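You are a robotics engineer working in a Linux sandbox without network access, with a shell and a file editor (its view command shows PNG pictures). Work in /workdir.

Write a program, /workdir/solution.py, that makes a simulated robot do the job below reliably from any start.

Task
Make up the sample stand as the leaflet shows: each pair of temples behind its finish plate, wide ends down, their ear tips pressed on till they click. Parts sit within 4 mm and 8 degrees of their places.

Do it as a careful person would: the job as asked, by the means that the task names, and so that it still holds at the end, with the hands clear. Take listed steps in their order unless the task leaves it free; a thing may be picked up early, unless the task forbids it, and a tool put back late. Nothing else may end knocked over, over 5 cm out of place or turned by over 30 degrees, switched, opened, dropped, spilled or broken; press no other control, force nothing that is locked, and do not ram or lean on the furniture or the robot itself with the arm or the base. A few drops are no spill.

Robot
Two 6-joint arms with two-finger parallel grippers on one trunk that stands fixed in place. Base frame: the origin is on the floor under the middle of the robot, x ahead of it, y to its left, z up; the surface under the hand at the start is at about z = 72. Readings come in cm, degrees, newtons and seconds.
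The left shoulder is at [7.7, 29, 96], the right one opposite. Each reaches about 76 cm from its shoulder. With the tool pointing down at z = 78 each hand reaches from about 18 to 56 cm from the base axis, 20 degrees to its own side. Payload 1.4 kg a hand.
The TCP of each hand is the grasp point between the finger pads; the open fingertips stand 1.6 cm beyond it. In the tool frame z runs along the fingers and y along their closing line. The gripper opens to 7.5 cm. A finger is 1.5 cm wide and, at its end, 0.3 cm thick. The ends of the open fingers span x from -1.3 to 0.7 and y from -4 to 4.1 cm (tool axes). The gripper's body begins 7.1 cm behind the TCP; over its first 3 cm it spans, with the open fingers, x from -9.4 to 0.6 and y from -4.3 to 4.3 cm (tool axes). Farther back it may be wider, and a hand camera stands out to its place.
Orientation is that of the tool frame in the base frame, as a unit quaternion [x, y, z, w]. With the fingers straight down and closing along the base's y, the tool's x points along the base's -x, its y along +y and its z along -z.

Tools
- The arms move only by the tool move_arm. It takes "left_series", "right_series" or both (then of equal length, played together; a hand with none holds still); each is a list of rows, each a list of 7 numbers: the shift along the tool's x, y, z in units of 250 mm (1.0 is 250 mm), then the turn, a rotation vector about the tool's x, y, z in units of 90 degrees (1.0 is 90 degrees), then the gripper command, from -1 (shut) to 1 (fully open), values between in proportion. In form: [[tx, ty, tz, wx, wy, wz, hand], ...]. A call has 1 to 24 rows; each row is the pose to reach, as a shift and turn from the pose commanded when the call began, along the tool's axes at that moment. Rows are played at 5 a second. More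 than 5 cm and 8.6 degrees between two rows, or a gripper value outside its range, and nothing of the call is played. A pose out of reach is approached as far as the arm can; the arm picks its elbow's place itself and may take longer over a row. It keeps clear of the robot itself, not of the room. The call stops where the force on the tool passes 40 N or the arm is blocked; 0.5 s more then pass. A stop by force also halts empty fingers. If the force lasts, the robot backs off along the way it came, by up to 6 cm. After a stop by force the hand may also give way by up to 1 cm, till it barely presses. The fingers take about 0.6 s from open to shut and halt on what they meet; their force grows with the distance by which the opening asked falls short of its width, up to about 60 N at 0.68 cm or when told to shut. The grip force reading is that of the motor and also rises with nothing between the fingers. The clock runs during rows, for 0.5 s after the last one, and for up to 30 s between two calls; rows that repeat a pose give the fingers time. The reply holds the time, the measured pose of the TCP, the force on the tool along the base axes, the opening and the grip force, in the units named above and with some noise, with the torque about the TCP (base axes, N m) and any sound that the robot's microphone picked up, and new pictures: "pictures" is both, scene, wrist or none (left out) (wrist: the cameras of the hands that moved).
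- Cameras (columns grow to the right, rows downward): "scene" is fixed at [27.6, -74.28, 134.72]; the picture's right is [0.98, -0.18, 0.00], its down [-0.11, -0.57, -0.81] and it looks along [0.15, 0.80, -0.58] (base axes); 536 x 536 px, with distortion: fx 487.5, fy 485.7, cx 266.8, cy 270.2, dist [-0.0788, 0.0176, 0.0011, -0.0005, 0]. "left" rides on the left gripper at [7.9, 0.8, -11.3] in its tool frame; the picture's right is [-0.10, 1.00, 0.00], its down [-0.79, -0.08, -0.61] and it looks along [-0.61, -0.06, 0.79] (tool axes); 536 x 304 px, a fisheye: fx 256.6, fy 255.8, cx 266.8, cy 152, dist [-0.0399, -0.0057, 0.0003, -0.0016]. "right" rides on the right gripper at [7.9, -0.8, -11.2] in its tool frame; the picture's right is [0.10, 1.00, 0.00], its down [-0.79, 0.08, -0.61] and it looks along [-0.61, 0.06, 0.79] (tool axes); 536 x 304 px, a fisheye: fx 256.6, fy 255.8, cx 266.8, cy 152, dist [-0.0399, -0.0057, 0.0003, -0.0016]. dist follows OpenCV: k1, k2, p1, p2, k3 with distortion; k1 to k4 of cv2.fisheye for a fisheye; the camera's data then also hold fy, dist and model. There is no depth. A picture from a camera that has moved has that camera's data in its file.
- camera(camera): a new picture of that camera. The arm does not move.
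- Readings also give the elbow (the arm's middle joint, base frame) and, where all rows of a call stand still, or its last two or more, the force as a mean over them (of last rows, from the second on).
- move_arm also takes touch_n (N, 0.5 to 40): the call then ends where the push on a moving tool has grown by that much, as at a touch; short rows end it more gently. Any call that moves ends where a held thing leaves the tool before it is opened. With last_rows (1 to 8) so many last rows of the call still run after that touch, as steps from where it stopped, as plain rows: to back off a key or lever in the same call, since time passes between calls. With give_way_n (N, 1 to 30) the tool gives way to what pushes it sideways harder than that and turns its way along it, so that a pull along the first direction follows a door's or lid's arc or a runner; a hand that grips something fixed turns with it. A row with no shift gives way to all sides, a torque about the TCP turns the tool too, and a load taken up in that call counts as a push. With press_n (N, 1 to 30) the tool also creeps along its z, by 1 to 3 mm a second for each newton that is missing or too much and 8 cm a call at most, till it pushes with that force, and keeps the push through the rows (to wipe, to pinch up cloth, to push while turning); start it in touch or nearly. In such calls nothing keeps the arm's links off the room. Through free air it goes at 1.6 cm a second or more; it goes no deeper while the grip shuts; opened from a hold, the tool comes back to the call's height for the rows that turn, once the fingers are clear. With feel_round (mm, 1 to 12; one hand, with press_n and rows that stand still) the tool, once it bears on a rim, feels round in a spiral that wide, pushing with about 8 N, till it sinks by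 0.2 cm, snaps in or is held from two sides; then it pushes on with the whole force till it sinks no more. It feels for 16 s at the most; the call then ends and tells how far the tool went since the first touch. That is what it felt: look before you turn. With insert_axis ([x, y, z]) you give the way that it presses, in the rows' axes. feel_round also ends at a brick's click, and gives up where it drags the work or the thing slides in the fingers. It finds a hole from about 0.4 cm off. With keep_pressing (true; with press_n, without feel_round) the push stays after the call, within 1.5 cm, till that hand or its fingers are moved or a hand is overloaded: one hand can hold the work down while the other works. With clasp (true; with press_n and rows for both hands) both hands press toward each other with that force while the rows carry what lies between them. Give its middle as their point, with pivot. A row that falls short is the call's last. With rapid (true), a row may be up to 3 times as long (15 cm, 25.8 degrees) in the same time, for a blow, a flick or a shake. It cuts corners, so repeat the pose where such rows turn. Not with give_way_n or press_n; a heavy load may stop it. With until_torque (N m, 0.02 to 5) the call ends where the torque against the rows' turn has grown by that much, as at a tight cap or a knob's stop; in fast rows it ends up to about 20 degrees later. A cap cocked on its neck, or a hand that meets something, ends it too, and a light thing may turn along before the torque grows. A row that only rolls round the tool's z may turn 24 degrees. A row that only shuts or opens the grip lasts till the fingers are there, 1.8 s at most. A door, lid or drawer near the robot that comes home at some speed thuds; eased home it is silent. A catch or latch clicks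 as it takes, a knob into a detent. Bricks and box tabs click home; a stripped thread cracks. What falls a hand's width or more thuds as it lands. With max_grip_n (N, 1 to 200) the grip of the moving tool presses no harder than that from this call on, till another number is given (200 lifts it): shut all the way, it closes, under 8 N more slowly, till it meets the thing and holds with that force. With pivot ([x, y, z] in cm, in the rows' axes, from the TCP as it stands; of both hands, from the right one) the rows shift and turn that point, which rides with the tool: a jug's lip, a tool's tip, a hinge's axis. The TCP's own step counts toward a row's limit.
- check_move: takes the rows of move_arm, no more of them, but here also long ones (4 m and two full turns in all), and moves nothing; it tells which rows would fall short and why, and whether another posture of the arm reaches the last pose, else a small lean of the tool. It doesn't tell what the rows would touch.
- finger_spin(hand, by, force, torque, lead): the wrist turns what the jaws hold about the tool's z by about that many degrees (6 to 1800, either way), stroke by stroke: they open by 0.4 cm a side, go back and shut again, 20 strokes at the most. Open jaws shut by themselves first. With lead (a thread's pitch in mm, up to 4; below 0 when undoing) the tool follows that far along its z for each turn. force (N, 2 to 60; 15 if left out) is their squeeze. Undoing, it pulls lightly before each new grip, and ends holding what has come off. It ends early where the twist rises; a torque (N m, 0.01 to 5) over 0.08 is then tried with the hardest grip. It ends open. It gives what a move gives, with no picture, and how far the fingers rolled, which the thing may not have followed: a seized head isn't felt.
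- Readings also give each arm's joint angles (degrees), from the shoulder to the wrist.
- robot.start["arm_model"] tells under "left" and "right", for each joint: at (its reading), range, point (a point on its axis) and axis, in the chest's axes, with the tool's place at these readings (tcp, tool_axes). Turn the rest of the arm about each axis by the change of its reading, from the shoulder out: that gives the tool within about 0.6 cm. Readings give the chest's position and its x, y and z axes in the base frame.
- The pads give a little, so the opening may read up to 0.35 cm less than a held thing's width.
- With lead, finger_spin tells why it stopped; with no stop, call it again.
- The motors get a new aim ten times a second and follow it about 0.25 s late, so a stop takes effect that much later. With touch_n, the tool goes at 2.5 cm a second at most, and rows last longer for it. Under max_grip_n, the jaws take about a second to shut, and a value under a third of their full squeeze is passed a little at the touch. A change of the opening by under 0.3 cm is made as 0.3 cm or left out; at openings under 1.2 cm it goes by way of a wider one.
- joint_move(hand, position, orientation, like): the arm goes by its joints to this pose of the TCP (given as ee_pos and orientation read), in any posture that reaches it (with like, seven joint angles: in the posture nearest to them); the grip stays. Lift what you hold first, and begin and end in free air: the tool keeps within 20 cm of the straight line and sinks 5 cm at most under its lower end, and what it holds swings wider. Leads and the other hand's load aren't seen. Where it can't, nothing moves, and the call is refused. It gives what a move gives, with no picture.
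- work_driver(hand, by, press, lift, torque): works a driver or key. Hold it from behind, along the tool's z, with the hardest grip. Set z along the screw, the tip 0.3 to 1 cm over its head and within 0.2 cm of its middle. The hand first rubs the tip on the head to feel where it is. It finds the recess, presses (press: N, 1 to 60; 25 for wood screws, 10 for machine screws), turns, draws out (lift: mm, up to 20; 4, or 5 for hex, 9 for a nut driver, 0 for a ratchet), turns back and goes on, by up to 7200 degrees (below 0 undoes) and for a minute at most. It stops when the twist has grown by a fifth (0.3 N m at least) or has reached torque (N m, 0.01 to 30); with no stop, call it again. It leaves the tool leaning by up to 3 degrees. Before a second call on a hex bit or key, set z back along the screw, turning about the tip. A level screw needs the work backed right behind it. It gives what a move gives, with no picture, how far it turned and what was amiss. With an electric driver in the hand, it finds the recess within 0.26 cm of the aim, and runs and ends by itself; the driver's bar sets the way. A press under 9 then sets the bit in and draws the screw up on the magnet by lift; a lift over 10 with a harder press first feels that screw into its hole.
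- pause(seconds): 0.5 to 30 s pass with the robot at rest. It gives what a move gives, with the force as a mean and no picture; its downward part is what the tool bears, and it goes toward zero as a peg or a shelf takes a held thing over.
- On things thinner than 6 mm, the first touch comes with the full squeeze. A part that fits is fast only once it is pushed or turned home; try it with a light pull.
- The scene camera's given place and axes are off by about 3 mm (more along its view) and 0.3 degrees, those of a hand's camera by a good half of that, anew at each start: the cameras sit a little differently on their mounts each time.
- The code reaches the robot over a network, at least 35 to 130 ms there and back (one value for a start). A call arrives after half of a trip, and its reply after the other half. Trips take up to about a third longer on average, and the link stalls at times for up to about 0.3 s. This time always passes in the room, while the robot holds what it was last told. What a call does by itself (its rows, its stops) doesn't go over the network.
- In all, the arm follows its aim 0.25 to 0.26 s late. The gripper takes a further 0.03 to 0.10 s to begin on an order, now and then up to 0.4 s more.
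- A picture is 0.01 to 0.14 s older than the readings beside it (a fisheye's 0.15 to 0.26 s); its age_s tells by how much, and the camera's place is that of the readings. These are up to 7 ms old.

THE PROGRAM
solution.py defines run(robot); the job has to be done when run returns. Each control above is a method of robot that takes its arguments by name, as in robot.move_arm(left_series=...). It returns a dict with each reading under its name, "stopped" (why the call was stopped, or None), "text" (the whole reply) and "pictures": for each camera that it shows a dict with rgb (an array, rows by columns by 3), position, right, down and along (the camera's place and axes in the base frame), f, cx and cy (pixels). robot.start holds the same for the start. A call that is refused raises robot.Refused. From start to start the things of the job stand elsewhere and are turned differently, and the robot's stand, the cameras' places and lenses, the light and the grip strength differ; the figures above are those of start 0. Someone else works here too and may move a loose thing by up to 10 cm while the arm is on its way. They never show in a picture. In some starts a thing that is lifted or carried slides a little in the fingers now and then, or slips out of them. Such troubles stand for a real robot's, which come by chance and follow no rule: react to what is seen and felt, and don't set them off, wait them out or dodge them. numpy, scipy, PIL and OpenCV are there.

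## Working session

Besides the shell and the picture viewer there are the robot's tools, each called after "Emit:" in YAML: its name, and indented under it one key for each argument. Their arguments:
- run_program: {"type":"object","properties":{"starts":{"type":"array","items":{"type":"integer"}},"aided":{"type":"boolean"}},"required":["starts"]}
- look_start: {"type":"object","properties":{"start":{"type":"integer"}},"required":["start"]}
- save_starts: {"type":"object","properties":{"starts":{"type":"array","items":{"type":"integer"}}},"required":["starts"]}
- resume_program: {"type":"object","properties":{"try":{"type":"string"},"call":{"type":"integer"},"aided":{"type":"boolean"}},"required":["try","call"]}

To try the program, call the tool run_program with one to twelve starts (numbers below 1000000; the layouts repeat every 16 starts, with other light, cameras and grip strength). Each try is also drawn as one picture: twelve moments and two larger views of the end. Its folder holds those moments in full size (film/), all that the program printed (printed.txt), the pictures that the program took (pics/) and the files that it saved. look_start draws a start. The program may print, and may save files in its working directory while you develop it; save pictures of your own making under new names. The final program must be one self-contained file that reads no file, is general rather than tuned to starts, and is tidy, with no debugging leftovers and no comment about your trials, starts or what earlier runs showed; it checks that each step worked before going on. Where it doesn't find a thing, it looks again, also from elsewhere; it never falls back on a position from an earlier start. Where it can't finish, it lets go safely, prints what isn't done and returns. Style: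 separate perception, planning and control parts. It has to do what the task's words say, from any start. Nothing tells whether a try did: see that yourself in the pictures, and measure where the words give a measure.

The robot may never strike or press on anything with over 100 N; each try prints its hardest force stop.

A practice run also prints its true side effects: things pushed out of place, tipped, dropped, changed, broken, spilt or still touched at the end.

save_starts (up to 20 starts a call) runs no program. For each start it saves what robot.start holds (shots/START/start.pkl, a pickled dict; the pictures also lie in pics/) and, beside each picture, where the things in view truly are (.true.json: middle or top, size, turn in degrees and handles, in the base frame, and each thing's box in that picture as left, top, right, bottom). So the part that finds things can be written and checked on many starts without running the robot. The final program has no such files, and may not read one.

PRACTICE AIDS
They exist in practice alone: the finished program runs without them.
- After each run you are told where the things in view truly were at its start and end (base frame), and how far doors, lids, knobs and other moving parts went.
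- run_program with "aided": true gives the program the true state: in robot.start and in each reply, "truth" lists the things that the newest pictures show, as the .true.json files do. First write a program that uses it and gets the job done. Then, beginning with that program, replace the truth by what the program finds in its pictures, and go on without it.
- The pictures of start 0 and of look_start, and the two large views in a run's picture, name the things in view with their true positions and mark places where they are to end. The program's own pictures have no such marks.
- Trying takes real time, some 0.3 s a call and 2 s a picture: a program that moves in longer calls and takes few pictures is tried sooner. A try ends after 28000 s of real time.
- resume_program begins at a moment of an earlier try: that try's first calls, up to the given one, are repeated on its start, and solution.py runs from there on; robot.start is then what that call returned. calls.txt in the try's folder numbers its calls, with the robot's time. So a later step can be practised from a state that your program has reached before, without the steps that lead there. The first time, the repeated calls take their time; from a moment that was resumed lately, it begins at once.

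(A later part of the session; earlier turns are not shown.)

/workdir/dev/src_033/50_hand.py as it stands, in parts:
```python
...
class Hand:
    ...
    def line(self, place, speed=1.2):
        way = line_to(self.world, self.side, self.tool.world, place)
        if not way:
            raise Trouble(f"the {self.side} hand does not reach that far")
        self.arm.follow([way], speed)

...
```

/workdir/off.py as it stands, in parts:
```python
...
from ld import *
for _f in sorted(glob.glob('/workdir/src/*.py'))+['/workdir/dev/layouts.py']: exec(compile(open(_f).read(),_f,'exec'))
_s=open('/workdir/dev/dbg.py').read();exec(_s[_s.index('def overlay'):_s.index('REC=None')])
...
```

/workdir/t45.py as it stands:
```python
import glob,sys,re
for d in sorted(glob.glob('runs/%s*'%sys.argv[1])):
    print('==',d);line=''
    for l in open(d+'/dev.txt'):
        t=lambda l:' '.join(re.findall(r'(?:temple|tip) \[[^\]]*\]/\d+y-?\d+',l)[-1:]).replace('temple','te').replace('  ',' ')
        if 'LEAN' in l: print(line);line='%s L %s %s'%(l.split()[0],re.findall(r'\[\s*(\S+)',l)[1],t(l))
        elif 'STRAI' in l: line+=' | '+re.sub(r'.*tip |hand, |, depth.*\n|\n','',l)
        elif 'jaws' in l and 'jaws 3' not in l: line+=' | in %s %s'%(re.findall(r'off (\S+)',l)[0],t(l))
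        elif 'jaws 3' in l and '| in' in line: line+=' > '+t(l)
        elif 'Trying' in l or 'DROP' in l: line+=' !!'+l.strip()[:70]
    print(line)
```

Emit:
run_program:
  starts: [17,72,95,80,85,86,103,106,98,107,110,100]
  aided: true

```text
start 17: the program ran to its end; ended at 1830 s after 1150 calls; force stops 0; side effects: none; picture: runs/033_start17/film.png
truly, at the start (base frame, cm): sample stand middle [48.6, 8.2, 73.9], turned -96.0 degrees; gold finish plate middle [54.0, -13.1, 74.8], turned -56.0 degrees; gold temple middle [46.7, 34.1, 78.4], turned -77.0 degrees; gold temple middle [43.5, 30.1, 78.4], turned -77.0 degrees; nickel finish plate middle [50.7, -15.4, 74.8], turned -56.0 degrees; nickel temple middle [42.4, 36.5, 78.4], turned -77.0 degrees; nickel temple middle [48.1, 27.9, 78.4], turned -77.0 degrees; copper finish plate middle [57.0, -17.6, 74.8], turned -56.0 degrees; copper temple middle [44.2, 27.0, 78.4], turned -77.0 degrees; copper temple middle [46.0, 37.3, 78.4], turned -77.0 degrees; black finish plate middle [53.7, -19.8, 74.8], turned -56.0 degrees; black temple middle [47.4, 31.0, 78.4], turned -77.0 degrees; black temple middle [43.1, 33.3, 78.4], turned -77.0 degrees; brown ear tip middle [32.8, -12.7, 76.0], turned -97.0 degrees; brown ear tip middle [36.4, -16.3, 76.0], turned -97.0 degrees; blue ear tip middle [37.1, -10.0, 76.0], turned -97.0 degrees
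truly, at the end (base frame, cm): sample stand middle [48.7, 8.2, 73.9], turned -96.0 degrees; gold finish plate middle [47.1, 19.3, 75.6], turned -95.0 degrees; gold temple middle [52.0, 17.1, 79.2], turned -96.0 degrees; gold temple middle [52.3, 20.3, 79.2], turned -96.0 degrees; nickel finish plate middle [46.4, 12.1, 75.6], turned -96.0 degrees; nickel temple middle [51.6, 13.2, 79.2], turned -96.0 degrees; nickel temple middle [51.5, 10.0, 79.2], turned -95.0 degrees; copper finish plate middle [45.7, 4.9, 75.6], turned -96.0 degrees; copper temple middle [50.9, 6.0, 79.2], turned -96.0 degrees; copper temple middle [50.6, 2.8, 79.2], turned -95.0 degrees; black finish plate middle [45.0, -2.3, 75.6], turned -96.0 degrees; black temple middle [50.2, -1.1, 79.2], turned -95.0 degrees; black temple middle [50.0, -4.3, 79.2], turned -96.0 degrees; brown ear tip middle [52.2, 20.3, 84.4], turned -96.0 degrees; brown ear tip middle [52.0, 17.2, 84.4], turned -96.0 degrees; blue ear tip middle [51.5, 13.2, 84.4], turned -97.0 degrees

start 72: the program ran to its end; ended at 1297 s after 847 calls; force stops 0; side effects: ts tip is still touched; picture: runs/033_start72/film.png
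truly, at the start (base frame, cm): sample stand middle [63.2, -2.8, 73.9], turned -85.0 degrees; gold finish plate middle [66.8, -26.3, 74.8], turned -71.0 degrees; gold temple middle [51.5, 22.8, 78.4], turned -86.0 degrees; gold temple middle [47.7, 19.4, 78.4], turned -86.0 degrees; nickel finish plate middle [63.1, -27.7, 74.8], turned -71.0 degrees; nickel temple middle [47.7, 25.8, 78.4], turned -86.0 degrees; nickel temple middle [51.9, 16.4, 78.4], turned -86.0 degrees; copper finish plate middle [68.6, -31.4, 74.8], turned -71.0 degrees; copper temple middle [47.9, 16.2, 78.4], turned -86.0 degrees; copper temple middle [51.3, 26.0, 78.4], turned -86.0 degrees; black finish plate middle [64.9, -32.8, 74.8], turned -71.0 degrees; black temple middle [51.7, 19.6, 78.4], turned -86.0 degrees; black temple middle [47.9, 22.6, 78.4], turned -86.0 degrees; brown ear tip middle [45.4, -17.1, 76.0], turned -67.0 degrees; brown ear tip middle [50.4, -18.5, 76.0], turned -67.0 degrees; blue ear tip middle [47.9, -12.6, 76.0], turned -67.0 degrees
truly, at the end (base frame, cm): sample stand middle [63.2, -2.8, 73.9], turned -85.0 degrees; gold finish plate middle [66.8, -26.3, 74.8], turned -71.0 degrees; gold temple middle [64.9, 9.8, 79.2], turned -85.0 degrees; gold temple middle [65.2, 6.6, 79.2], turned -85.0 degrees; nickel finish plate middle [63.1, -27.7, 74.8], turned -71.0 degrees; nickel temple middle [65.8, -0.6, 79.2], turned -85.0 degrees; nickel temple middle [65.4, 2.7, 79.2], turned -85.0 degrees; copper finish plate middle [68.6, -31.4, 74.8], turned -71.0 degrees; copper temple middle [66.3, -7.8, 79.2], turned -85.0 degrees; copper temple middle [65.9, -4.5, 79.2], turned -86.0 degrees; black finish plate middle [64.9, -32.8, 74.8], turned -71.0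 degrees; black temple middle [66.6, -11.7, 79.2], turned -85.0 degrees; black temple middle [66.6, -14.9, 79.2], turned -85.0 degrees; brown ear tip middle [65.1, 9.8, 84.4], turned -85.0 degrees; brown ear tip middle [65.4, 6.6, 84.4], turned -85.0 degrees; blue ear tip middle [65.1, -0.6, 97.7], turned -84.0 degrees
Giving up: too many attempts failed
Not done: gold plate, nickel plate, copper plate, black plate, blue ear tip, green ear tip, red ear tip, red ear tip, green ear tip, the final check

start 95: the program ran to its end; ended at 1579 s after 1056 calls; force stops 0; side effects: ts plate nickel is still touched; picture: runs/033_start95/film.png
truly, at the start (base frame, cm): sample stand middle [63.7, 2.1, 73.9], turned -93.0 degrees; gold finish plate middle [62.7, -20.1, 74.8], turned -102.0 degrees; gold temple middle [55.1, 29.2, 78.4], turned -83.0 degrees; gold temple middle [51.6, 25.5, 78.4], turned -83.0 degrees; nickel finish plate middle [58.8, -19.2, 74.8], turned -102.0 degrees; nickel temple middle [51.1, 31.9, 78.4], turned -83.0 degrees; nickel temple middle [55.9, 22.8, 78.4], turned -83.0 degrees; copper finish plate middle [61.6, -25.3, 74.8], turned -102.0 degrees; copper temple middle [52.0, 22.3, 78.4], turned -83.0 degrees; copper temple middle [54.8, 32.3, 78.4], turned -83.0 degrees; black finish plate middle [57.7, -24.5, 74.8], turned -102.0 degrees; black temple middle [55.5, 26.0, 78.4], turned -83.0 degrees; black temple middle [51.5, 28.7, 78.4], turned -83.0 degrees; brown ear tip middle [42.3, -18.8, 76.0], turned -95.0 degrees; brown ear tip middle [46.0, -22.4, 76.0], turned -95.0 degrees; blue ear tip middle [46.6, -16.0, 76.0], turned -95.0 degrees
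truly, at the end (base frame, cm): sample stand middle [63.7, 2.1, 73.9], turned -93.0 degrees; gold finish plate middle [61.7, 12.9, 75.6], turned -92.0 degrees; gold temple middle [67.1, 14.3, 79.2], turned -93.0 degrees; gold temple middle [67.0, 11.1, 79.2], turned -93.0 degrees; nickel finish plate middle [60.7, 5.2, 76.4], turned -94.0 degrees; nickel temple middle [66.6, 3.9, 79.2], turned -93.0 degrees; nickel temple middle [66.8, 7.1, 79.2], turned -93.0 degrees; copper finish plate middle [61.6, -25.3, 74.8], turned -102.0 degrees; copper temple middle [66.4, -0.1, 79.2], turned -93.0 degrees; copper temple middle [66.3, -3.2, 79.2], turned -93.0 degrees; black finish plate middle [57.7, -24.5, 74.8], turned -102.0 degrees; black temple middle [66.1, -7.2, 79.2], turned -93.0 degrees; black temple middle [65.9, -10.4, 79.2], turned -93.0 degrees; brown ear tip middle [67.2, 14.3, 84.4], turned -93.0 degrees; brown ear tip middle [67.3, 11.1, 84.4], turned -93.0 degrees; blue ear tip middle [67.1, 7.1, 84.4], turned -93.0 degrees
Giving up: too many attempts failed
Not done: nickel plate, copper plate, black plate, the final check

start 80: the program ran to its end; ended at 1742 s after 1109 calls; force stops 0; side effects: none; picture: runs/033_start80/film.png
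truly, at the start (base frame, cm): sample stand middle [53.5, 2.6, 73.9], turned -85.0 degrees; gold finish plate middle [60.9, -21.5, 74.8], turned -84.0 degrees; gold temple middle [45.3, 30.0, 78.4], turned -67.0 degrees; gold temple middle [42.9, 25.5, 78.4], turned -67.0 degrees; nickel finish plate middle [56.9, -21.9, 74.8], turned -84.0 degrees; nickel temple middle [40.7, 31.5, 78.4], turned -67.0 degrees; nickel temple middle [47.8, 24.1, 78.4], turned -67.0 degrees; copper finish plate middle [61.4, -26.9, 74.8], turned -84.0 degrees; copper temple middle [44.1, 22.5, 78.4], turned -67.0 degrees; copper temple middle [44.1, 32.9, 78.4], turned -67.0 degrees; black finish plate middle [57.5, -27.3, 74.8], turned -84.0 degrees; black temple middle [46.6, 27.1, 78.4], turned -67.0 degrees; black temple middle [42.0, 28.6, 78.4], turned -67.0 degrees; brown ear tip middle [35.4, -23.6, 76.0], turned -56.0 degrees; brown ear tip middle [40.5, -24.0, 76.0], turned -56.0 degrees; blue ear tip middle [36.9, -18.7, 76.0], turned -56.0 degrees
truly, at the end (base frame, cm): sample stand middle [53.5, 2.6, 73.9], turned -85.0 degrees; gold finish plate middle [50.0, 13.1, 75.6], turned -86.0 degrees; gold temple middle [55.1, 15.2, 79.2], turned -86.0 degrees; gold temple middle [55.2, 12.0, 79.2], turned -85.0 degrees; nickel finish plate middle [50.6, 5.9, 75.6], turned -84.0 degrees; nickel temple middle [55.8, 4.9, 79.2], turned -85.0 degrees; nickel temple middle [55.6, 8.1, 79.2], turned -85.0 degrees; copper finish plate middle [51.3, -1.2, 75.6], turned -85.0 degrees; copper temple middle [56.4, -2.3, 79.2], turned -85.0 degrees; copper temple middle [56.4, 0.9, 79.2], turned -86.0 degrees; black finish plate middle [51.9, -8.4, 75.6], turned -86.0 degrees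; black temple middle [56.8, -6.3, 79.2], turned -85.0 degrees; black temple middle [57.0, -9.5, 79.2], turned -82.0 degrees; brown ear tip middle [55.1, 15.2, 84.4], turned -86.0 degrees; brown ear tip middle [55.1, 12.0, 84.4], turned -85.0 degrees; blue ear tip middle [55.7, 4.8, 84.4], turned -85.0 degrees

start 85: the program ran to its end; ended at 3407 s after 2142 calls; force stops 0; side effects: none; picture: runs/033_start85/film.png
truly, at the start (base frame, cm): sample stand middle [64.0, 3.4, 73.9], turned -85.0 degrees; gold finish plate middle [69.2, -20.5, 74.8], turned -115.0 degrees; gold temple middle [50.4, 22.3, 78.4], turned -75.0 degrees; gold temple middle [47.4, 18.1, 78.4], turned -75.0 degrees; nickel finish plate middle [65.6, -18.8, 74.8], turned -115.0 degrees; nickel temple middle [46.0, 24.4, 78.4], turned -75.0 degrees; nickel temple middle [52.1, 16.1, 78.4], turned -75.0 degrees; copper finish plate middle [66.9, -25.3, 74.8], turned -115.0 degrees; copper temple middle [48.2, 15.1, 78.4], turned -75.0 degrees; copper temple middle [49.5, 25.4, 78.4], turned -75.0 degrees; black finish plate middle [63.3, -23.6, 74.8], turned -115.0 degrees; black temple middle [51.2, 19.2, 78.4], turned -75.0 degrees; black temple middle [46.9, 21.3, 78.4], turned -75.0 degrees; brown ear tip middle [42.6, -16.8, 76.0], turned -98.0 degrees; brown ear tip middle [46.1, -20.5, 76.0], turned -98.0 degrees; blue ear tip middle [47.0, -14.2, 76.0], turned -98.0 degrees
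truly, at the end (base frame, cm): sample stand middle [64.0, 3.4, 73.9], turned -85.0 degrees; gold finish plate middle [60.2, 13.9, 75.6], turned -85.0 degrees; gold temple middle [65.5, 16.0, 79.2], turned -83.0 degrees; gold temple middle [65.5, 12.8, 79.2], turned -85.0 degrees; nickel finish plate middle [61.1, 6.8, 75.6], turned -85.0 degrees; nickel temple middle [66.2, 5.6, 79.2], turned -85.0 degrees; nickel temple middle [66.2, 8.8, 79.2], turned -82.0 degrees; copper finish plate middle [61.6, -0.4, 75.6], turned -85.0 degrees; copper temple middle [67.2, -1.3, 79.2], turned -85.0 degrees; copper temple middle [66.6, 1.8, 79.2], turned -86.0 degrees; black finish plate middle [62.2, -7.6, 75.6], turned -85.0 degrees; black temple middle [67.5, -5.5, 79.2], turned -90.0 degrees; black temple middle [67.9, -8.7, 79.2], turned -85.0 degrees; brown ear tip middle [65.7, 16.0, 84.4], turned -83.0 degrees; brown ear tip middle [65.2, 12.8, 84.4], turned -85.0 degrees; blue ear tip middle [66.4, 8.8, 84.4], turned -82.0 degrees
Giving up: a temple still leans in its slot
Not done: the final check

start 86: the program ran to its end; ended at 1066 s after 651 calls; force stops 0; side effects: ts tip is still touched; picture: runs/033_start86/film.png
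truly, at the start (base frame, cm): sample stand middle [41.4, 1.5, 73.9], turned 163.0 degrees; gold finish plate middle [53.1, -15.8, 74.8], turned -90.0 degrees; gold temple middle [51.1, 25.8, 78.4], turned -94.0 degrees; gold temple middle [46.9, 22.8, 78.4], turned -94.0 degrees; nickel finish plate middle [49.1, -15.8, 74.8], turned -90.0 degrees; nickel temple middle [47.7, 29.2, 78.4], turned -94.0 degrees; nickel temple middle [50.7, 19.4, 78.4], turned -94.0 degrees; copper finish plate middle [53.1, -21.2, 74.8], turned -90.0 degrees; copper temple middle [46.7, 19.6, 78.4], turned -94.0 degrees; copper temple middle [51.3, 29.0, 78.4], turned -94.0 degrees; black finish plate middle [49.1, -21.2, 74.8], turned -90.0 degrees; black temple middle [50.9, 22.6, 78.4], turned -94.0 degrees; black temple middle [47.5, 26.0, 78.4], turned -94.0 degrees; brown ear tip middle [35.3, -16.1, 76.0], turned -78.0 degrees; brown ear tip middle [39.9, -18.4, 76.0], turned -78.0 degrees; blue ear tip middle [38.5, -12.2, 76.0], turned -78.0 degrees
truly, at the end (base frame, cm): sample stand middle [41.4, 1.5, 73.9], turned 163.0 degrees; gold finish plate middle [53.1, -15.8, 74.8], turned -90.0 degrees; gold temple middle [49.5, -3.5, 79.2], turned -17.0 degrees; gold temple middle [52.6, -4.4, 79.2], turned -17.0 degrees; nickel finish plate middle [49.1, -15.8, 74.8], turned -90.0 degrees; nickel temple middle [45.6, -2.7, 79.2], turned 163.0 degrees; nickel temple middle [42.6, -1.4, 79.2], turned 163.0 degrees; copper finish plate middle [53.1, -21.2, 74.8], turned -90.0 degrees; copper temple middle [35.7, 0.5, 79.2], turned 164.0 degrees; copper temple middle [38.8, -0.4, 79.2], turned 163.0 degrees; black finish plate middle [49.1, -21.2, 74.8], turned -90.0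 degrees; black temple middle [31.8, 1.5, 79.2], turned 163.0 degrees; black temple middle [28.8, 2.7, 79.2], turned 163.0 degrees; brown ear tip middle [49.6, -3.4, 84.4], turned -17.0 degrees; brown ear tip middle [52.7, -4.2, 84.4], turned -17.0 degrees; blue ear tip middle [45.5, -2.9, 84.4], turned -17.0 degrees
Giving up: too many attempts failed
Not done: gold plate, nickel plate, copper plate, black plate, green ear tip, red ear tip, red ear tip, green ear tip, the final check

start 103: the program ran to its end; ended at 2527 s after 1601 calls; force stops 0; side effects: none; picture: runs/033_start103/film.png
truly, at the start (base frame, cm): sample stand middle [61.1, 1.8, 73.9], turned -89.0 degrees; gold finish plate middle [63.3, -20.2, 74.8], turned -73.0 degrees; gold temple middle [43.8, 28.3, 78.4], turned -93.0 degrees; gold temple middle [39.6, 25.3, 78.4], turned -93.0 degrees; nickel finish plate middle [59.5, -21.4, 74.8], turned -73.0 degrees; nickel temple middle [40.3, 31.6, 78.4], turned -93.0 degrees; nickel temple middle [43.5, 21.9, 78.4], turned -93.0 degrees; copper finish plate middle [64.8, -25.4, 74.8], turned -73.0 degrees; copper temple middle [39.5, 22.1, 78.4], turned -93.0 degrees; copper temple middle [44.0, 31.5, 78.4], turned -93.0 degrees; black finish plate middle [61.0, -26.6, 74.8], turned -73.0 degrees; black temple middle [43.6, 25.1, 78.4], turned -93.0 degrees; black temple middle [40.2, 28.4, 78.4], turned -93.0 degrees; brown ear tip middle [47.6, -11.0, 76.0], turned -95.0 degrees; brown ear tip middle [51.3, -14.5, 76.0], turned -95.0 degrees; blue ear tip middle [51.9, -8.1, 76.0], turned -95.0 degrees
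truly, at the end (base frame, cm): sample stand middle [61.1, 1.8, 73.9], turned -89.0 degrees; gold finish plate middle [58.4, 12.6, 75.6], turned -88.0 degrees; gold temple middle [63.5, 14.2, 79.2], turned -89.0 degrees; gold temple middle [63.8, 11.0, 79.2], turned -90.0 degrees; nickel finish plate middle [58.6, 5.4, 75.6], turned -89.0 degrees; nickel temple middle [63.6, 3.8, 79.2], turned -88.0 degrees; nickel temple middle [63.6, 7.0, 79.2], turned -85.0 degrees; copper finish plate middle [58.5, -1.8, 75.6], turned -89.0 degrees; copper temple middle [63.9, -0.2, 79.2], turned -85.0 degrees; copper temple middle [63.9, -3.3, 79.2], turned -93.0 degrees; black finish plate middle [58.7, -9.0, 75.6], turned -90.0 degrees; black temple middle [63.8, -7.4, 79.2], turned -97.0 degrees; black temple middle [63.9, -10.5, 79.2], turned -94.0 degrees; brown ear tip middle [63.5, 14.2, 84.4], turned -89.0 degrees; brown ear tip middle [63.9, 11.0, 84.4], turned -90.0 degrees; blue ear tip middle [63.5, 7.0, 84.4], turned -85.0 degrees

start 106: the program ran to its end; ended at 2271 s after 1417 calls; force stops 0; side effects: none; picture: runs/033_start106/film.png
truly, at the start (base frame, cm): sample stand middle [48.1, 7.1, 73.9], turned -47.0 degrees; gold finish plate middle [58.1, -13.7, 74.8], turned -88.0 degrees; gold temple middle [51.4, 34.1, 78.4], turned -106.0 degrees; gold temple middle [46.7, 32.1, 78.4], turned -106.0 degrees; nickel finish plate middle [54.1, -13.9, 74.8], turned -88.0 degrees; nickel temple middle [48.8, 38.2, 78.4], turned -106.0 degrees; nickel temple middle [49.7, 28.0, 78.4], turned -106.0 degrees; copper finish plate middle [58.2, -19.1, 74.8], turned -88.0 degrees; copper temple middle [45.8, 29.1, 78.4], turned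 -106.0 degrees; copper temple middle [52.3, 37.2, 78.4], turned -106.0 degrees; black finish plate middle [54.2, -19.3, 74.8], turned -88.0 degrees; black temple middle [50.5, 31.0, 78.4], turned -106.0 degrees; black temple middle [47.9, 35.1, 78.4], turned -106.0 degrees; brown ear tip middle [39.1, -15.5, 76.0], turned -118.0 degrees; brown ear tip middle [41.2, -20.2, 76.0], turned -118.0 degrees; blue ear tip middle [44.2, -14.6, 76.0], turned -118.0 degrees
truly, at the end (base frame, cm): sample stand middle [48.1, 7.1, 73.9], turned -47.0 degrees; gold finish plate middle [38.8, 13.3, 75.6], turned -47.0 degrees; gold temple middle [41.7, 18.0, 79.2], turned -47.0 degrees; gold temple middle [43.8, 15.7, 79.2], turned -47.0 degrees; nickel finish plate middle [43.7, 8.0, 75.6], turned -47.0 degrees; nickel temple middle [46.4, 12.6, 79.2], turned -47.0 degrees; nickel temple middle [48.5, 10.2, 79.2], turned -47.0 degrees; copper finish plate middle [48.7, 2.7, 75.6], turned -48.0 degrees; copper temple middle [51.5, 7.5, 79.2], turned -48.0 degrees; copper temple middle [53.6, 5.1, 79.2], turned 133.0 degrees; black finish plate middle [53.5, -2.7, 75.6], turned -47.0 degrees; black temple middle [58.5, -0.1, 79.2], turned 133.0 degrees; black temple middle [56.3, 2.2, 79.2], turned 133.0 degrees; brown ear tip middle [41.8, 18.2, 84.4], turned -47.0 degrees; brown ear tip middle [43.9, 15.8, 84.4], turned -47.0 degrees; blue ear tip middle [46.3, 12.5, 84.4], turned -47.0 degrees

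start 98: the program ran to its end; ended at 684 s after 360 calls; force stops 0; side effects: none; picture: runs/033_start98/film.png
truly, at the start (base frame, cm): sample stand middle [47.5, 1.9, 73.9], turned -78.0 degrees; gold finish plate middle [61.4, -21.5, 74.8], turned -109.0 degrees; gold temple middle [51.1, 28.6, 78.4], turned -85.0 degrees; gold temple middle [47.4, 25.0, 78.4], turned -85.0 degrees; nickel finish plate middle [57.6, -20.2, 74.8], turned -109.0 degrees; nickel temple middle [47.2, 31.5, 78.4], turned -85.0 degrees; nickel temple middle [51.6, 22.2, 78.4], turned -85.0 degrees; copper finish plate middle [59.6, -26.6, 74.8], turned -109.0 degrees; copper temple middle [47.6, 21.9, 78.4], turned -85.0 degrees; copper temple middle [50.8, 31.8, 78.4], turned -85.0 degrees; black finish plate middle [55.8, -25.3, 74.8], turned -109.0 degrees; black temple middle [51.4, 25.4, 78.4], turned -85.0 degrees; black temple middle [47.4, 28.3, 78.4], turned -85.0 degrees; brown ear tip middle [43.1, -21.1, 76.0], turned -82.0 degrees; brown ear tip middle [47.5, -23.7, 76.0], turned -82.0 degrees; blue ear tip middle [46.6, -17.4, 76.0], turned -82.0 degrees
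truly, at the end (base frame, cm): sample stand middle [47.5, 1.9, 73.9], turned -78.0 degrees; gold finish plate middle [61.4, -21.5, 74.8], turned -109.0 degrees; gold temple middle [47.3, 14.6, 79.2], turned -77.0 degrees; gold temple middle [47.9, 11.4, 79.2], turned -77.0 degrees; nickel finish plate middle [57.6, -20.2, 74.8], turned -109.0 degrees; nickel temple middle [48.9, 7.6, 79.2], turned -78.0 degrees; nickel temple middle [49.8, 4.5, 79.2], turned -78.0 degrees; copper finish plate middle [59.6, -26.6, 74.8], turned -109.0 degrees; copper temple middle [47.7, 21.9, 78.4], turned -85.0 degrees; copper temple middle [50.8, 31.8, 78.4], turned -85.0 degrees; black finish plate middle [55.8, -25.3, 74.8], turned -109.0 degrees; black temple middle [40.7, -24.1, 75.7], turned -88.0 degrees; black temple middle [52.6, -9.7, 79.2], turned -78.0 degrees; brown ear tip middle [43.1, -21.1, 76.0], turned -82.0 degrees; brown ear tip middle [47.5, -23.7, 76.0], turned -82.0 degrees; blue ear tip middle [46.6, -17.4, 76.0], turned -82.0 degrees
Giving up: too many attempts failed
Not done: gold plate, nickel plate, copper temple, copper temple, copper plate, black temple, black plate, blue ear tip, green ear tip, red ear tip, brown ear tip, brown ear tip, red ear tip, green ear tip, blue ear tip, the final check

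start 107: the program ran to its end; ended at 624 s after 348 calls; force stops 0; side effects: ts temple is still touched; picture: runs/033_start107/film.png
truly, at the start (base frame, cm): sample stand middle [43.9, -3.6, 73.9], turned -83.0 degrees; gold finish plate middle [48.1, -26.6, 74.8], turned -92.0 degrees; gold temple middle [40.4, 24.3, 78.4], turned -101.0 degrees; gold temple middle [35.9, 21.9, 78.4], turned -101.0 degrees; nickel finish plate middle [44.1, -26.5, 74.8], turned -92.0 degrees; nickel temple middle [37.5, 28.1, 78.4], turned -101.0 degrees; nickel temple middle [39.2, 18.0, 78.4], turned -101.0 degrees; copper finish plate middle [47.9, -32.0, 74.8], turned -92.0 degrees; copper temple middle [35.3, 18.7, 78.4], turned -101.0 degrees; copper temple middle [41.0, 27.4, 78.4], turned -101.0 degrees; black finish plate middle [43.9, -31.9, 74.8], turned -92.0 degrees; black temple middle [39.8, 21.1, 78.4], turned -101.0 degrees; black temple middle [36.9, 25.0, 78.4], turned -101.0 degrees; brown ear tip middle [25.8, -18.4, 76.0], turned -61.0 degrees; brown ear tip middle [30.8, -19.2, 76.0], turned -61.0 degrees; blue ear tip middle [27.7, -13.6, 76.0], turned -61.0 degrees
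truly, at the end (base frame, cm): sample stand middle [43.9, -3.6, 73.9], turned -83.0 degrees; gold finish plate middle [48.1, -26.6, 74.8], turned -92.0 degrees; gold temple middle [45.5, 5.8, 79.2], turned -83.0 degrees; gold temple middle [45.1, 9.0, 79.2], turned -83.0 degrees; nickel finish plate middle [44.1, -26.5, 74.8], turned -92.0 degrees; nickel temple middle [45.9, 1.9, 79.2], turned -83.0 degrees; nickel temple middle [46.2, -1.4, 79.2], turned -83.0 degrees; copper finish plate middle [47.9, -32.0, 74.8], turned -92.0 degrees; copper temple middle [35.3, 18.7, 78.4], turned -101.0 degrees; copper temple middle [41.0, 27.4, 78.4], turned -101.0 degrees; black finish plate middle [43.9, -31.9, 74.8], turned -92.0 degrees; black temple middle [47.9, -15.6, 79.2], turned -85.0 degrees; black temple middle [39.2, 12.3, 94.4], turned -117.0 degrees; brown ear tip middle [25.8, -18.4, 76.0], turned -61.0 degrees; brown ear tip middle [30.8, -19.2, 76.0], turned -61.0 degrees; blue ear tip middle [27.7, -13.6, 76.0], turned -61.0 degrees
Giving up: too many attempts failed
Not done: gold plate, nickel plate, copper temple, copper temple, copper plate, black temple, black plate, blue ear tip, green ear tip, red ear tip, brown ear tip, brown ear tip, red ear tip, green ear tip, blue ear tip, the final check

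start 110: the program ran to its end; ended at 611 s after 339 calls; force stops 0; side effects: ts temple is still touched; picture: runs/033_start110/film.png
truly, at the start (base frame, cm): sample stand middle [50.3, 2.8, 73.9], turned -82.0 degrees; gold finish plate middle [58.2, -22.7, 74.8], turned -90.0 degrees; gold temple middle [58.9, 28.0, 78.4], turned -116.0 degrees; gold temple middle [53.9, 26.9, 78.4], turned -116.0 degrees; nickel finish plate middle [54.2, -22.7, 74.8], turned -90.0 degrees; nickel temple middle [57.1, 32.5, 78.4], turned -116.0 degrees; nickel temple middle [56.1, 22.2, 78.4], turned -116.0 degrees; copper finish plate middle [58.2, -28.1, 74.8], turned -90.0 degrees; copper temple middle [52.5, 24.0, 78.4], turned -116.0 degrees; copper temple middle [60.3, 30.8, 78.4], turned -116.0 degrees; black finish plate middle [54.2, -28.1, 74.8], turned -90.0 degrees; black temple middle [57.5, 25.1, 78.4], turned -116.0 degrees; black temple middle [55.7, 29.6, 78.4], turned -116.0 degrees; brown ear tip middle [43.4, -22.2, 76.0], turned -99.0 degrees; brown ear tip middle [46.8, -26.0, 76.0], turned -99.0 degrees; blue ear tip middle [47.9, -19.7, 76.0], turned -99.0 degrees
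truly, at the end (base frame, cm): sample stand middle [50.3, 2.8, 73.9], turned -82.0 degrees; gold finish plate middle [58.2, -22.7, 74.8], turned -90.0 degrees; gold temple middle [50.9, 15.4, 79.2], turned -81.0 degrees; gold temple middle [51.5, 12.3, 79.2], turned -82.0 degrees; nickel finish plate middle [54.2, -22.7, 74.8], turned -90.0 degrees; nickel temple middle [52.2, 8.4, 79.2], turned -81.0 degrees; copper finish plate middle [58.2, -28.1, 74.8], turned -90.0 degrees; copper temple middle [52.5, 24.0, 78.4], turned -116.0 degrees; copper temple middle [60.3, 30.8, 78.4], turned -116.0 degrees; black finish plate middle [54.2, -28.1, 74.8], turned -90.0 degrees; black temple middle [38.6, 12.6, 93.4], turned -115.0 degrees; black temple middle [54.8, -9.0, 79.2], turned -82.0 degrees; brown ear tip middle [43.4, -22.2, 76.0], turned -99.0 degrees; brown ear tip middle [46.8, -26.0, 76.0], turned -99.0 degrees; blue ear tip middle [47.9, -19.7, 76.0], turned -99.0 degrees; blue ear tip middle [42.4, -28.5, 76.0], turned -99.0 degrees
Giving up: too many attempts failed
Not done: gold plate, nickel plate, copper temple, copper temple, copper plate, black temple, black plate, blue ear tip, green ear tip, red ear tip, brown ear tip, brown ear tip, red ear tip, green ear tip, blue ear tip, the final check

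start 100: the program ran to its end; ended at 1679 s after 1067 calls; force stops 0; side effects: none; picture: runs/033_start100/film.png
truly, at the start (base frame, cm): sample stand middle [52.0, -3.5, 73.9], turned -103.0 degrees; gold finish plate middle [63.9, -25.4, 74.8], turned -84.0 degrees; gold temple middle [49.7, 21.9, 78.4], turned -121.0 degrees; gold temple middle [44.6, 21.2, 78.4], turned -121.0 degrees; nickel finish plate middle [59.9, -25.9, 74.8], turned -84.0 degrees; nickel temple middle [48.2, 26.5, 78.4], turned -121.0 degrees; nickel temple middle [46.4, 16.4, 78.4], turned -121.0 degrees; copper finish plate middle [64.5, -30.8, 74.8], turned -84.0 degrees; copper temple middle [42.9, 18.5, 78.4], turned -121.0 degrees; copper temple middle [51.4, 24.6, 78.4], turned -121.0 degrees; black finish plate middle [60.5, -31.2, 74.8], turned -84.0 degrees; black temple middle [48.0, 19.1, 78.4], turned -121.0 degrees; black temple middle [46.6, 23.8, 78.4], turned -121.0 degrees; brown ear tip middle [42.3, -26.9, 76.0], turned -113.0 degrees; brown ear tip middle [44.7, -31.4, 76.0], turned -113.0 degrees; blue ear tip middle [47.2, -25.5, 76.0], turned -113.0 degrees
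truly, at the end (base frame, cm): sample stand middle [52.0, -3.5, 73.9], turned -103.0 degrees; gold finish plate middle [51.9, 7.6, 75.6], turned -103.0 degrees; gold temple middle [57.2, 8.1, 79.2], turned -104.0 degrees; gold temple middle [56.6, 5.0, 79.2], turned -102.0 degrees; nickel finish plate middle [50.3, 0.6, 75.6], turned -103.0 degrees; nickel temple middle [55.1, -2.1, 79.2], turned -103.0 degrees; nickel temple middle [55.6, 1.1, 79.2], turned -103.0 degrees; copper finish plate middle [48.7, -6.4, 75.6], turned -103.0 degrees; copper temple middle [54.0, -5.9, 79.2], turned -103.0 degrees; copper temple middle [53.3, -9.1, 79.2], turned -103.0 degrees; black finish plate middle [47.1, -13.5, 75.6], turned -103.0 degrees; black temple middle [52.5, -13.0, 79.2], turned -103.0 degrees; black temple middle [51.8, -16.1, 79.2], turned -103.0 degrees; brown ear tip middle [57.0, 8.1, 84.4], turned -104.0 degrees; brown ear tip middle [56.7, 4.9, 84.4], turned -102.0 degrees; blue ear tip middle [55.6, 1.1, 84.4], turned -103.0 degrees
```

```bash
cd /workdir; for d in runs/033_*; do echo "== $d"; grep -E "Trying again|DROP|FORCED" $d/dev.txt | sed 's/^\[[0-9 s]*\] //' | cut -c1-150 | uniq -c; done
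```

```text
== runs/033_start100
== runs/033_start103
      1 Trying again: the left hand does not reach that far
== runs/033_start106
== runs/033_start107
      1 FORCED RESET
      1 Trying again: forced
     15 Trying again: the right hand has no free way
== runs/033_start110
      1 FORCED RESET
      1 Trying again: forced
     15 Trying again: the right hand has no free way
== runs/033_start17
== runs/033_start72
      1 Trying again: the right hand does not reach that far
      4 Trying again: the blue ear tip went past its temple
     12 Trying again: the left hand has no free way
== runs/033_start80
== runs/033_start85
== runs/033_start86
      2 Trying again: the left arm fell short
      1 Trying again: stopped in row 8 (left hand): the arm was blocked (forearm on the robot's body); the commanded pose is now the measured one
      1 Trying again: stopped in row 7 (left hand): the arm was blocked (forearm on the robot's body); the commanded pose is now the measured one
     12 Trying again: the left hand has no free way
== runs/033_start95
      1 Trying again: the left hand does not reach that far
      1 Trying again: the blue ear tip went past its temple
      4 Trying again: the right hand does not reach that far
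     12 Trying again: the left hand has no free way
== runs/033_start98
      1 FORCED RESET
      1 Trying again: forced
     15 Trying again: the right hand has no free way
```

```bash
cd /workdir && cat sh.sh; grep -nE "Trying again|PLACE|PICK|dip|hover|   q |press|NO VANT" runs/033_start72/dev.txt | sed -n '/blue ear tip/,$p' | head -70 | cut -c1-130
```

```text
#!/bin/bash
# sh.sh RUN PATTERN AFTER [BEFORE]: compact dev.txt
grep -m1 -B${4:-0} -A$3 "$2" runs/$1*/dev.txt | cut -c1-220 | sed -E 's/ (sta|tem|ear|pla) [0-9]+,[0-9]+\/[0-9]+//g; s/\| mv \[[^]]*\]//'
351:[631 998s] PICK blue ear tip right hand, yaw 90, pitch 64, depth 2.2
358:[646 1021s] PLACE blue ear tip stand [0.   0.   7.95] blue
369:   hover [0. 0.] foot [0.03 0.   0.34]
370:   q [ 34.  59.  56.   4. 116.  15.]
373:   dip nickel temple foot [ 0.18  0.04 -1.06]
374:[678 1061s] press [ 0.  0. 14.  0.  0.  0.]
378:[683 1069s] PICK blue ear tip right hand, yaw 90, pitch 60, depth 2.2
385:[699 1094s] PLACE blue ear tip stand [0.   0.   7.95] blue
396:   hover [0. 0.] foot [-0.06  0.08  0.49]
397:   q [ 31.  55.  61.   7. 112.  14.]
400:   dip nickel temple foot [ 0.09 -0.71 -0.83]
401:Trying again: the blue ear tip went past its temple
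402:[729 1136s] PLACE blue ear tip stand [0.   0.   7.95] blue
411:   hover [0. 0.] foot [-0.04  0.    0.33]
412:   q [ 31.  55.  63.   3. 112.  13.]
415:   dip nickel temple foot [ 0.08 -0.45 -1.24]
416:Trying again: the blue ear tip went past its temple
417:[758 1176s] PLACE blue ear tip stand [0.   0.   7.95] blue
428:   hover [0. 0.] foot [-0.01  0.02  0.55]
429:   q [ 31.  55.  62.   5. 113.  14.]
432:   dip nickel temple foot [ 0.14 -0.69 -1.1 ]
433:Trying again: the blue ear tip went past its temple
434:[788 1217s] PLACE blue ear tip stand [0.   0.   7.95] blue
443:   hover [0. 0.] foot [-0.03  0.06  0.46]
444:   q [ 31.  53.  65.   3. 112.  15.]
447:   dip nickel temple foot [ 0.1  -0.34 -1.  ]
448:Trying again: the blue ear tip went past its temple
449:Trying again: the left hand has no free way
450:Trying again: the left hand has no free way
451:Trying again: the left hand has no free way
452:Trying again: the left hand has no free way
455:Trying again: the left hand has no free way
456:Trying again: the left hand has no free way
457:Trying again: the left hand has no free way
458:Trying again: the left hand has no free way
459:Trying again: the left hand has no free way
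460:Trying again: the left hand has no free way
461:Trying again: the left hand has no free way
462:Trying again: the left hand has no free way
```

```bash
cd /workdir && python t45.py 033 2>&1 | cut -c1-420 | head -60
```

```text
== runs/033_start100

[868 L 5.31] te [-0.5 3.5]/3y0 | right 180 30 roll 0 | in -0.18 te [-0.8 0.4]/1y0 > te [-0.8 0.4]/1y0
[882 L 5.53] te [-1.2 3.2]/3y0 | right 180 36 roll 0 | in -0.18 te [-0.6 0.2]/1y0 > te [-0.6 0.2]/1y0
[902 L 5.14] te [-0.3 3.4]/3y0 | right 180 36 roll 0 | in -0.17 te [-0.6 0.2]/1y0 > te [-0.4 -0.7]/1y0
[917 L 5.18] te [-1. 3.]/3y0 | right 180 42 roll 0 | in -0.30 te [-1.1 -1.1]/1y0 > te [-1.1 -1.1]/1y0
[932 L 0.62] te [-0.6 1.1]/1y0
[936 L 5.15] tip [-1.3 4.8]/3y0 | right 180 42 roll -7 | in -0.21 tip [-0.9 -1.3]/1y0 > tip [-0.9 -1.3]/1y0
[957 L 0.75] tip [-0.4 0.9]/0y1
[961 L -4.73] tip [ 0.2 -5.3]/3y0 | left 4 36 roll 14 | in -0.22 tip [-0.4 1.7]/1y0 > tip [-0.6 2.7]/2y0
[985 L -2.05] te [-0.8 0.4]/1y0
[989 L -1.63] te [-0.6 0.2]/1y0
[993 L -1.53] te [-0.4 -0.7]/1y0
[997 L -2.43] te [-1.1 -1.1]/2y0
[1001 L 1.66] te [-0.6 1.1]/1y0
[1005 L -1.46] tip [-0.9 -1.3]/1y0
[1009 L 1.01] tip [-0.4 0.9]/0y1
[1013 L 3.87] tip [-0.6 2.7]/2y0 | left 0 30 roll 14 | in 0.17 tip [-0.5 -2.4]/1y-1 > tip [-0.3 -3.4]/2y-1
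[1033 L -1.93] te [-0.8 0.4]/1y0
[1037 L -1.47] te [-0.6 0.2]/1y0
[1041 L -1.49] te [-0.4 -0.7]/1y0
[1045 L -2.12] te [-1.1 -1.1]/2y0
[1049 L 1.67] te [-0.6 1.1]/1y0
[1053 L -1.43] tip [-0.9 -1.3]/1y0
[1057 L 0.88] tip [-0.4 0.9]/0y1
[1061 L -2.28] tip [-0.3 -3.4]/2y-1
== runs/033_start103
 !!Trying again: the left hand does not reach that far
[1132 L 4.66] te [-0.5 1.8]/3y0 | right 176 48 roll -21 | in -0.16 te [-0.5 -0.2]/0y-5 > te [-0.5 -0.2]/0y-5
[1164 L -5.82] te [-0.6 -2.6]/3y0 | right 176 54 roll -21 | in -0.15 te [-0.5 0.4]/1y-8 > te [ 0.5 -0.6]/0y-8
[1184 L -5.37] te [-0.6 -1.9]/3y0 | right 176 60 roll -21 | in 0.06 te [-0.5 1.1]/1y-4 > te [-0.5 1.1]/1y-4
[1204 L 4.79] te [0.5 2.6]/3y0 | left 0 36 roll 28
[1219 L 4.83] te [0.5 2.3]/3y0 | left 4 60 roll 14 | in 0.25 te [ 0.4 -0.7]/1y1 > te [ 0.4 -0.7]/1y1
[1233 L 4.69] tip [0.5 5.9]/3y0 | left 4 54 roll 14 | in 0.17 tip [ 0.4 -0.1]/1y4 > tip [ 0.4 -1.1]/1y4
[1261 L 4.45] tip [0.5 5.6]/3y0 | left 0 36 roll 21 | in 0.49 tip [ 0.4 -1.4]/2y-4 > tip [-0.6 -1.4]/2y-4
[1283 L -5.38] tip [ 0.4 -3.8]/3y-1 | left 0 42 roll 21 | in -0.24 tip [0.5 5.2]/2y-2 > tip [0.5 5.2]/2y-2
[1302 L -0.08] te [-0.5 -0.2]/0y-5
[1306 L -0.56] te [ 0.5 -0.6]/0y-8
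[1310 L 1.83] te [-0.5 1.1]/1y-4
[1314 L -4.6] te [ 0.4 -1.4]/3y-1 | left 4 42 roll 28 | in -0.05 te [0.5 1.6]/2y6 > te [0.5 0.6]/1y4
[1335 L -2.38] te [ 0.4 -0.7]/1y1
[1339 L -1.99] tip [ 0.4 -1.1]/1y4
[1343 L -3.06] tip [ 0.4 -1.4]/2y-4
[1347 L 3.98] tip [0.5 5.2]/2y-2 | left 4 54 roll 14 | in 0.20 tip [0.4 0.2]/0y0 > tip [0.4 0.2]/0y0
[1369 L -0.06] te [-0.5 -0.2]/0y-5
[1373 L -0.47] te [ 0.5 -0.6]/0y-8
[1377 L 2.] te [-0.5 1.1]/1y-4
[1381 L 1.9] te [0.5 0.6]/1y4
[1385 L -2.7] te [ 0.4 -0.7]/1y1
[1389 L -2.32] tip [ 0.4 -1.1]/1y4
[1393 L -3.14] tip [ 0.4 -1.4]/2y-4 | left 0 42 roll 21 | in -0.26 tip [0.5 4.6]/2y-2 > tip [0.5 4.6]/2y-2
[1414 L -1.09] tip [0.4 0.2]/0y0
[1416 L 0.02] te [-0.5 -0.2]/0y-5
[1420 L -0.05] te [ 0.5 -0.6]/0y-8
[1424 L 2.22] te [-0.5 1.1]/1y-4
[1428 L 1.84] te [0.5 0.6]/1y4
[1432 L -2.61] te [ 0.4 -0.7]/1y1
[1436 L -2.24] tip [ 0.4 -1.1]/1y4
[1440 L 3.87] tip [0.5 4.6]/2y-2 | left 0 36 roll 21 | in 0.84 tip [ 1.3 -5.4]/5y-2 > tip [ 0.4 -4.4]/3y-1
[1462 L -1.18] tip [0.4 0.2]/0y0
```

```bash
cd /workdir && cat dev/layouts.py | cut -c1-200; cat > t64.py <<'E'
import sys;sys.argv=sys.argv[:1]
import matplotlib
E
python -c "import matplotlib" 2>&1; cat > t64.py <<'E'
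import numpy as np,cv2
exec(open('dev/layouts.py').read())
L=[v for k,v in globals().copy().items() if isinstance(v,(list,dict)) and k.isupper()][0]
ims=[]
for i in (5,7,8,15,6,9,10,13):
    lay=L[i];im=np.full((360,400,3),255,np.uint8)
    P=lambda x,y:(200-5*y,440-5*x)
    for x in range(20,90,10): cv2.line(im,(0,440-5*x),(400,440-5*x),(220,220,220));cv2.putText(im,str(x),(0,440-5*x),0,.4,(0,0,0))
    cv2.line(im,(200,0),(200,360),(220,220,220))
    for k,s,c in(('stand',(29.2,10.4),(180,130,60)),('temple',(13.35,8.05),(0,0,0)),('tip',(13.4,8.05),(0,150,0)),('plate',(12.5,8.05),(0,0,255))):
        x,y,a=lay[k];a=np.radians(a);R=np.array([[np.cos(a),-np.sin(a)],[np.sin(a),np.cos(a)]])
        pts=[P(*(R@(np.array(s)*(u,v)/2)+(x,y))) for u,v in((1,1),(1,-1),(-1,-1),(-1,1))]
        cv2.polylines(im,[np.array(pts).astype(int)],True,c,2)
        if k=='stand': cv2.line(im,tuple(np.array(pts[0]).astype(int)),tuple(np.array(pts[3]).astype(int)),(255,0,0),3)
    cv2.putText(im,str(i),(360,20),0,.7,(0,0,0));ims.append(im)
cv2.imwrite('v/a.png',np.vstack([np.hstack(ims[:4]),np.hstack(ims[4:])])[...,::-1])
E
python t64.py; grep -h "leaflet True" runs/033_start{85,103,72,95,86,106}/dev.txt runs/032_start{89,93}/dev.txt
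```

```text
LAYOUTS=[{'stand': (53.5, 2.6, -85.0), 'temple': (44.19, 27.78, -67.0), 'tip': (37.94, -23.8, -56.0), 'plate': (59.17, -24.4, -84.0)}, {'stand': (48.6, 8.2, -96.0), 'temple': (45.18, 32.15, -77.0), 't
Traceback (most recent call last):
  File "<string>", line 1, in <module>
    import matplotlib
ModuleNotFoundError: No module named 'matplotlib'
[15 41s] locate left leaflet True [ 77.69  -2.96 -80.38]
[13 41s] locate left leaflet True [ 71.74  11.42 -91.04]
[13 39s] locate left leaflet True [ 79.45  -9.63 -80.37]
[13 51s] locate left leaflet True [ 78.89  10.31 -69.74]
[4 5s] locate left leaflet True [ 67.05  11.19 -81.48]
[4 4s] locate left leaflet True [ 65.15   8.52 -87.74]
[4 4s] locate left leaflet True [ 72.05  11.75 -85.83]
[13 41s] locate left leaflet True [ 74.82  21.43 -96.6 ]
```

View /workdir/v/a.png

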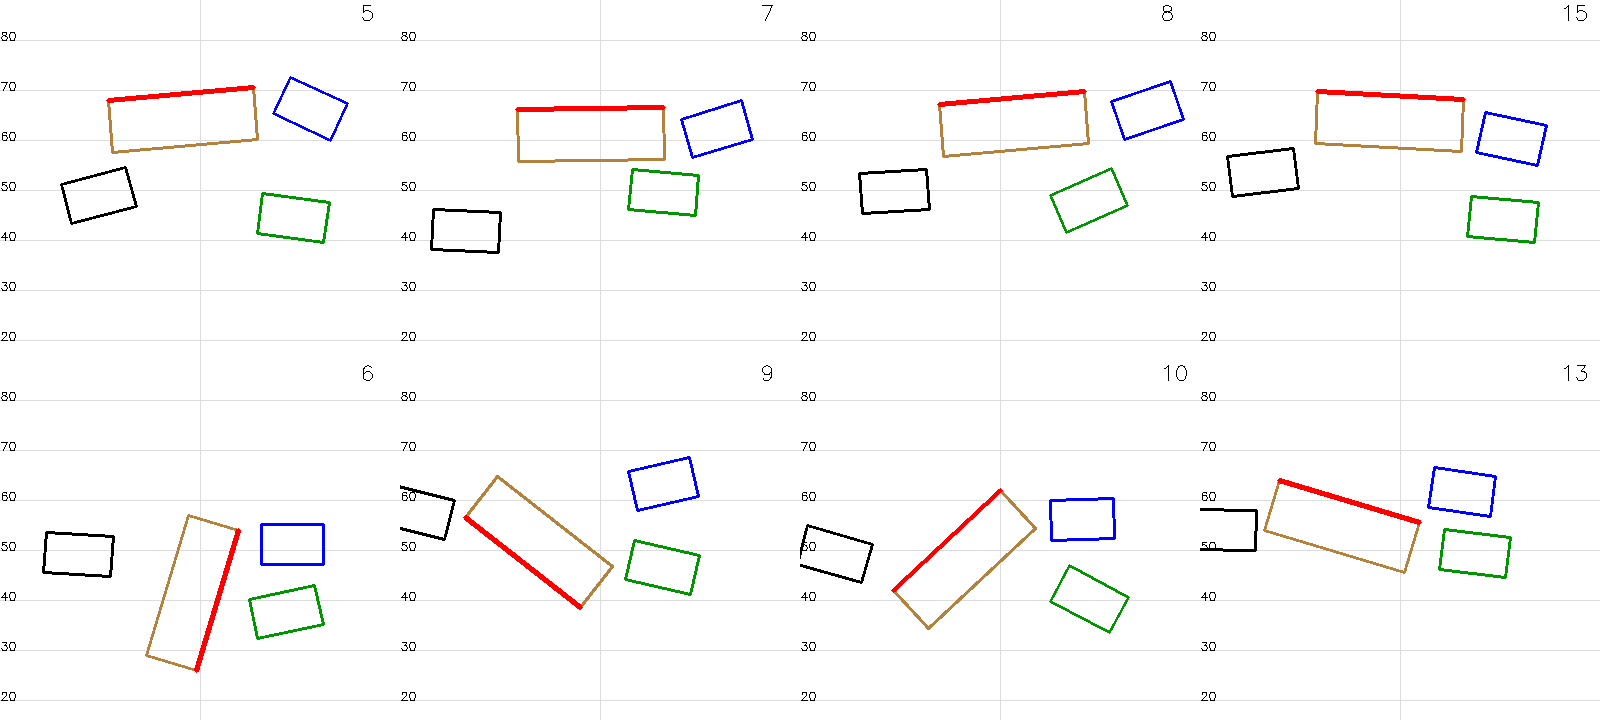

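```bash
cd /workdir && sed -n '385,416p' runs/033_start72/dev.txt | cut -c1-220 | sed -E 's/ (sta|tem|ear|pla) [0-9]+,[0-9]+\/[0-9]+//g; s/\| mv \[[^]]*\]//'; ls runs/033_start72/o07[0-2]*.jpg | tr '\n' ' ' | sed 's/runs.033_start72.//g'
```

```text
[699 1094s] PLACE blue ear tip stand [0.   0.   7.95] blue
  703 l  67/12 42/34 27/24 T-e [-1.6 -1.4 -3.5] tilt 1(1) z 85.6
  705 l  81/16 54/34 41/24 T-e [-2.7 -1.4  1.7] tilt 1(0) z 85.6
  707 l  81/16 55/34 40/24 T-e [-2.5 -1.4  1.5] tilt 1(0) z 85.6
  707 r   77/22 73/4 - T-e [-0.4 -0.7 -1.3] tilt 1(1) z 85.6
  710 l  87/16 14/34 47/24 T-e [-1.2 -0.3 -1.9] tilt 2(1) z 84.7
  710 r   77/22 78/11 61/4 T-e [ 0.1  0.1 -1.8] tilt 2(2) z 84.7
  714 l  88/16 16/34 45/24 T-e [-1.  -0.4 -2.7] tilt 1(1) z 84.7
  714 r   78/22 77/10 - T-e [-0.7 -0.1 -2.3] tilt 1(1) z 84.7
  717 l  89/16 16/34 44/24 T-e [-1.1 -0.6 -2.7] tilt 1(1) z 84.6
  717 r   79/22 75/10 - T-e [-0.8 -0.3 -1.9] tilt 1(1) z 84.6
   hover [0. 0.] foot [-0.06  0.08  0.49]
   q [ 31.  55.  61.   7. 112.  14.]
  720 l  85/16 51/31 46/24 T-e [-1.5 -0.5 -2.3] tilt 2(2) z 83.3
  720 r  76/22 86/12 49/9 T-e [-1.  -0.3 -1.8] tilt 2(2) z 83.3
   dip nickel temple foot [ 0.09 -0.71 -0.83]
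Trying again: the blue ear tip went past its temple
[729 1136s] PLACE blue ear tip stand [0.   0.   7.95] blue
  733 l  67/16 19/34 82/13 T-e [-1.6 -0.5 -7. ] tilt 1(1) z 85.6
  735 l  73/16 14/34 88/13 T-e [-1.8 -0.5 -2.4] tilt 1(2) z 85.6
  737 l  82/16 13/34 86/13 T-e [-1.9 -0.5 -2.2] tilt 1(3) z 85.6
  737 r   77/22 51/7 72/12 T-e [-0.8  0.1 -1.4] tilt 1(3) z 85.6
  740 l  92/16 16/34 85/13 T-e [ 1.   0.  -1.2] tilt 2(1) z 84.8
  740 r   79/22 51/9 77/13 T-e [-0.2 -0.6 -1.6] tilt 2(1) z 84.8
  746 l  84/16 15/34 87/13 T-e [-1.1 -0.4 -2.2] tilt 2(1) z 84.5
  746 r   81/22 40/10 78/13 T-e [-0.7 -0.3 -2.3] tilt 2(1) z 84.5
   hover [0. 0.] foot [-0.04  0.    0.33]
   q [ 31.  55.  63.   3. 112.  13.]
  749 l  86/16 39/29 86/13 T-e [-1.  -0.6 -1.8] tilt 1(0) z 83.0
  749 r   74/22 45/12 71/13 T-e [-1.1 -0.7 -1.7] tilt 1(0) z 83.0
   dip nickel temple foot [ 0.08 -0.45 -1.24]
Trying again: the blue ear tip went past its temple
o0703.jpg o0705.jpg o0707.jpg o0710.jpg o0714.jpg o0717.jpg o0720.jpg 
```

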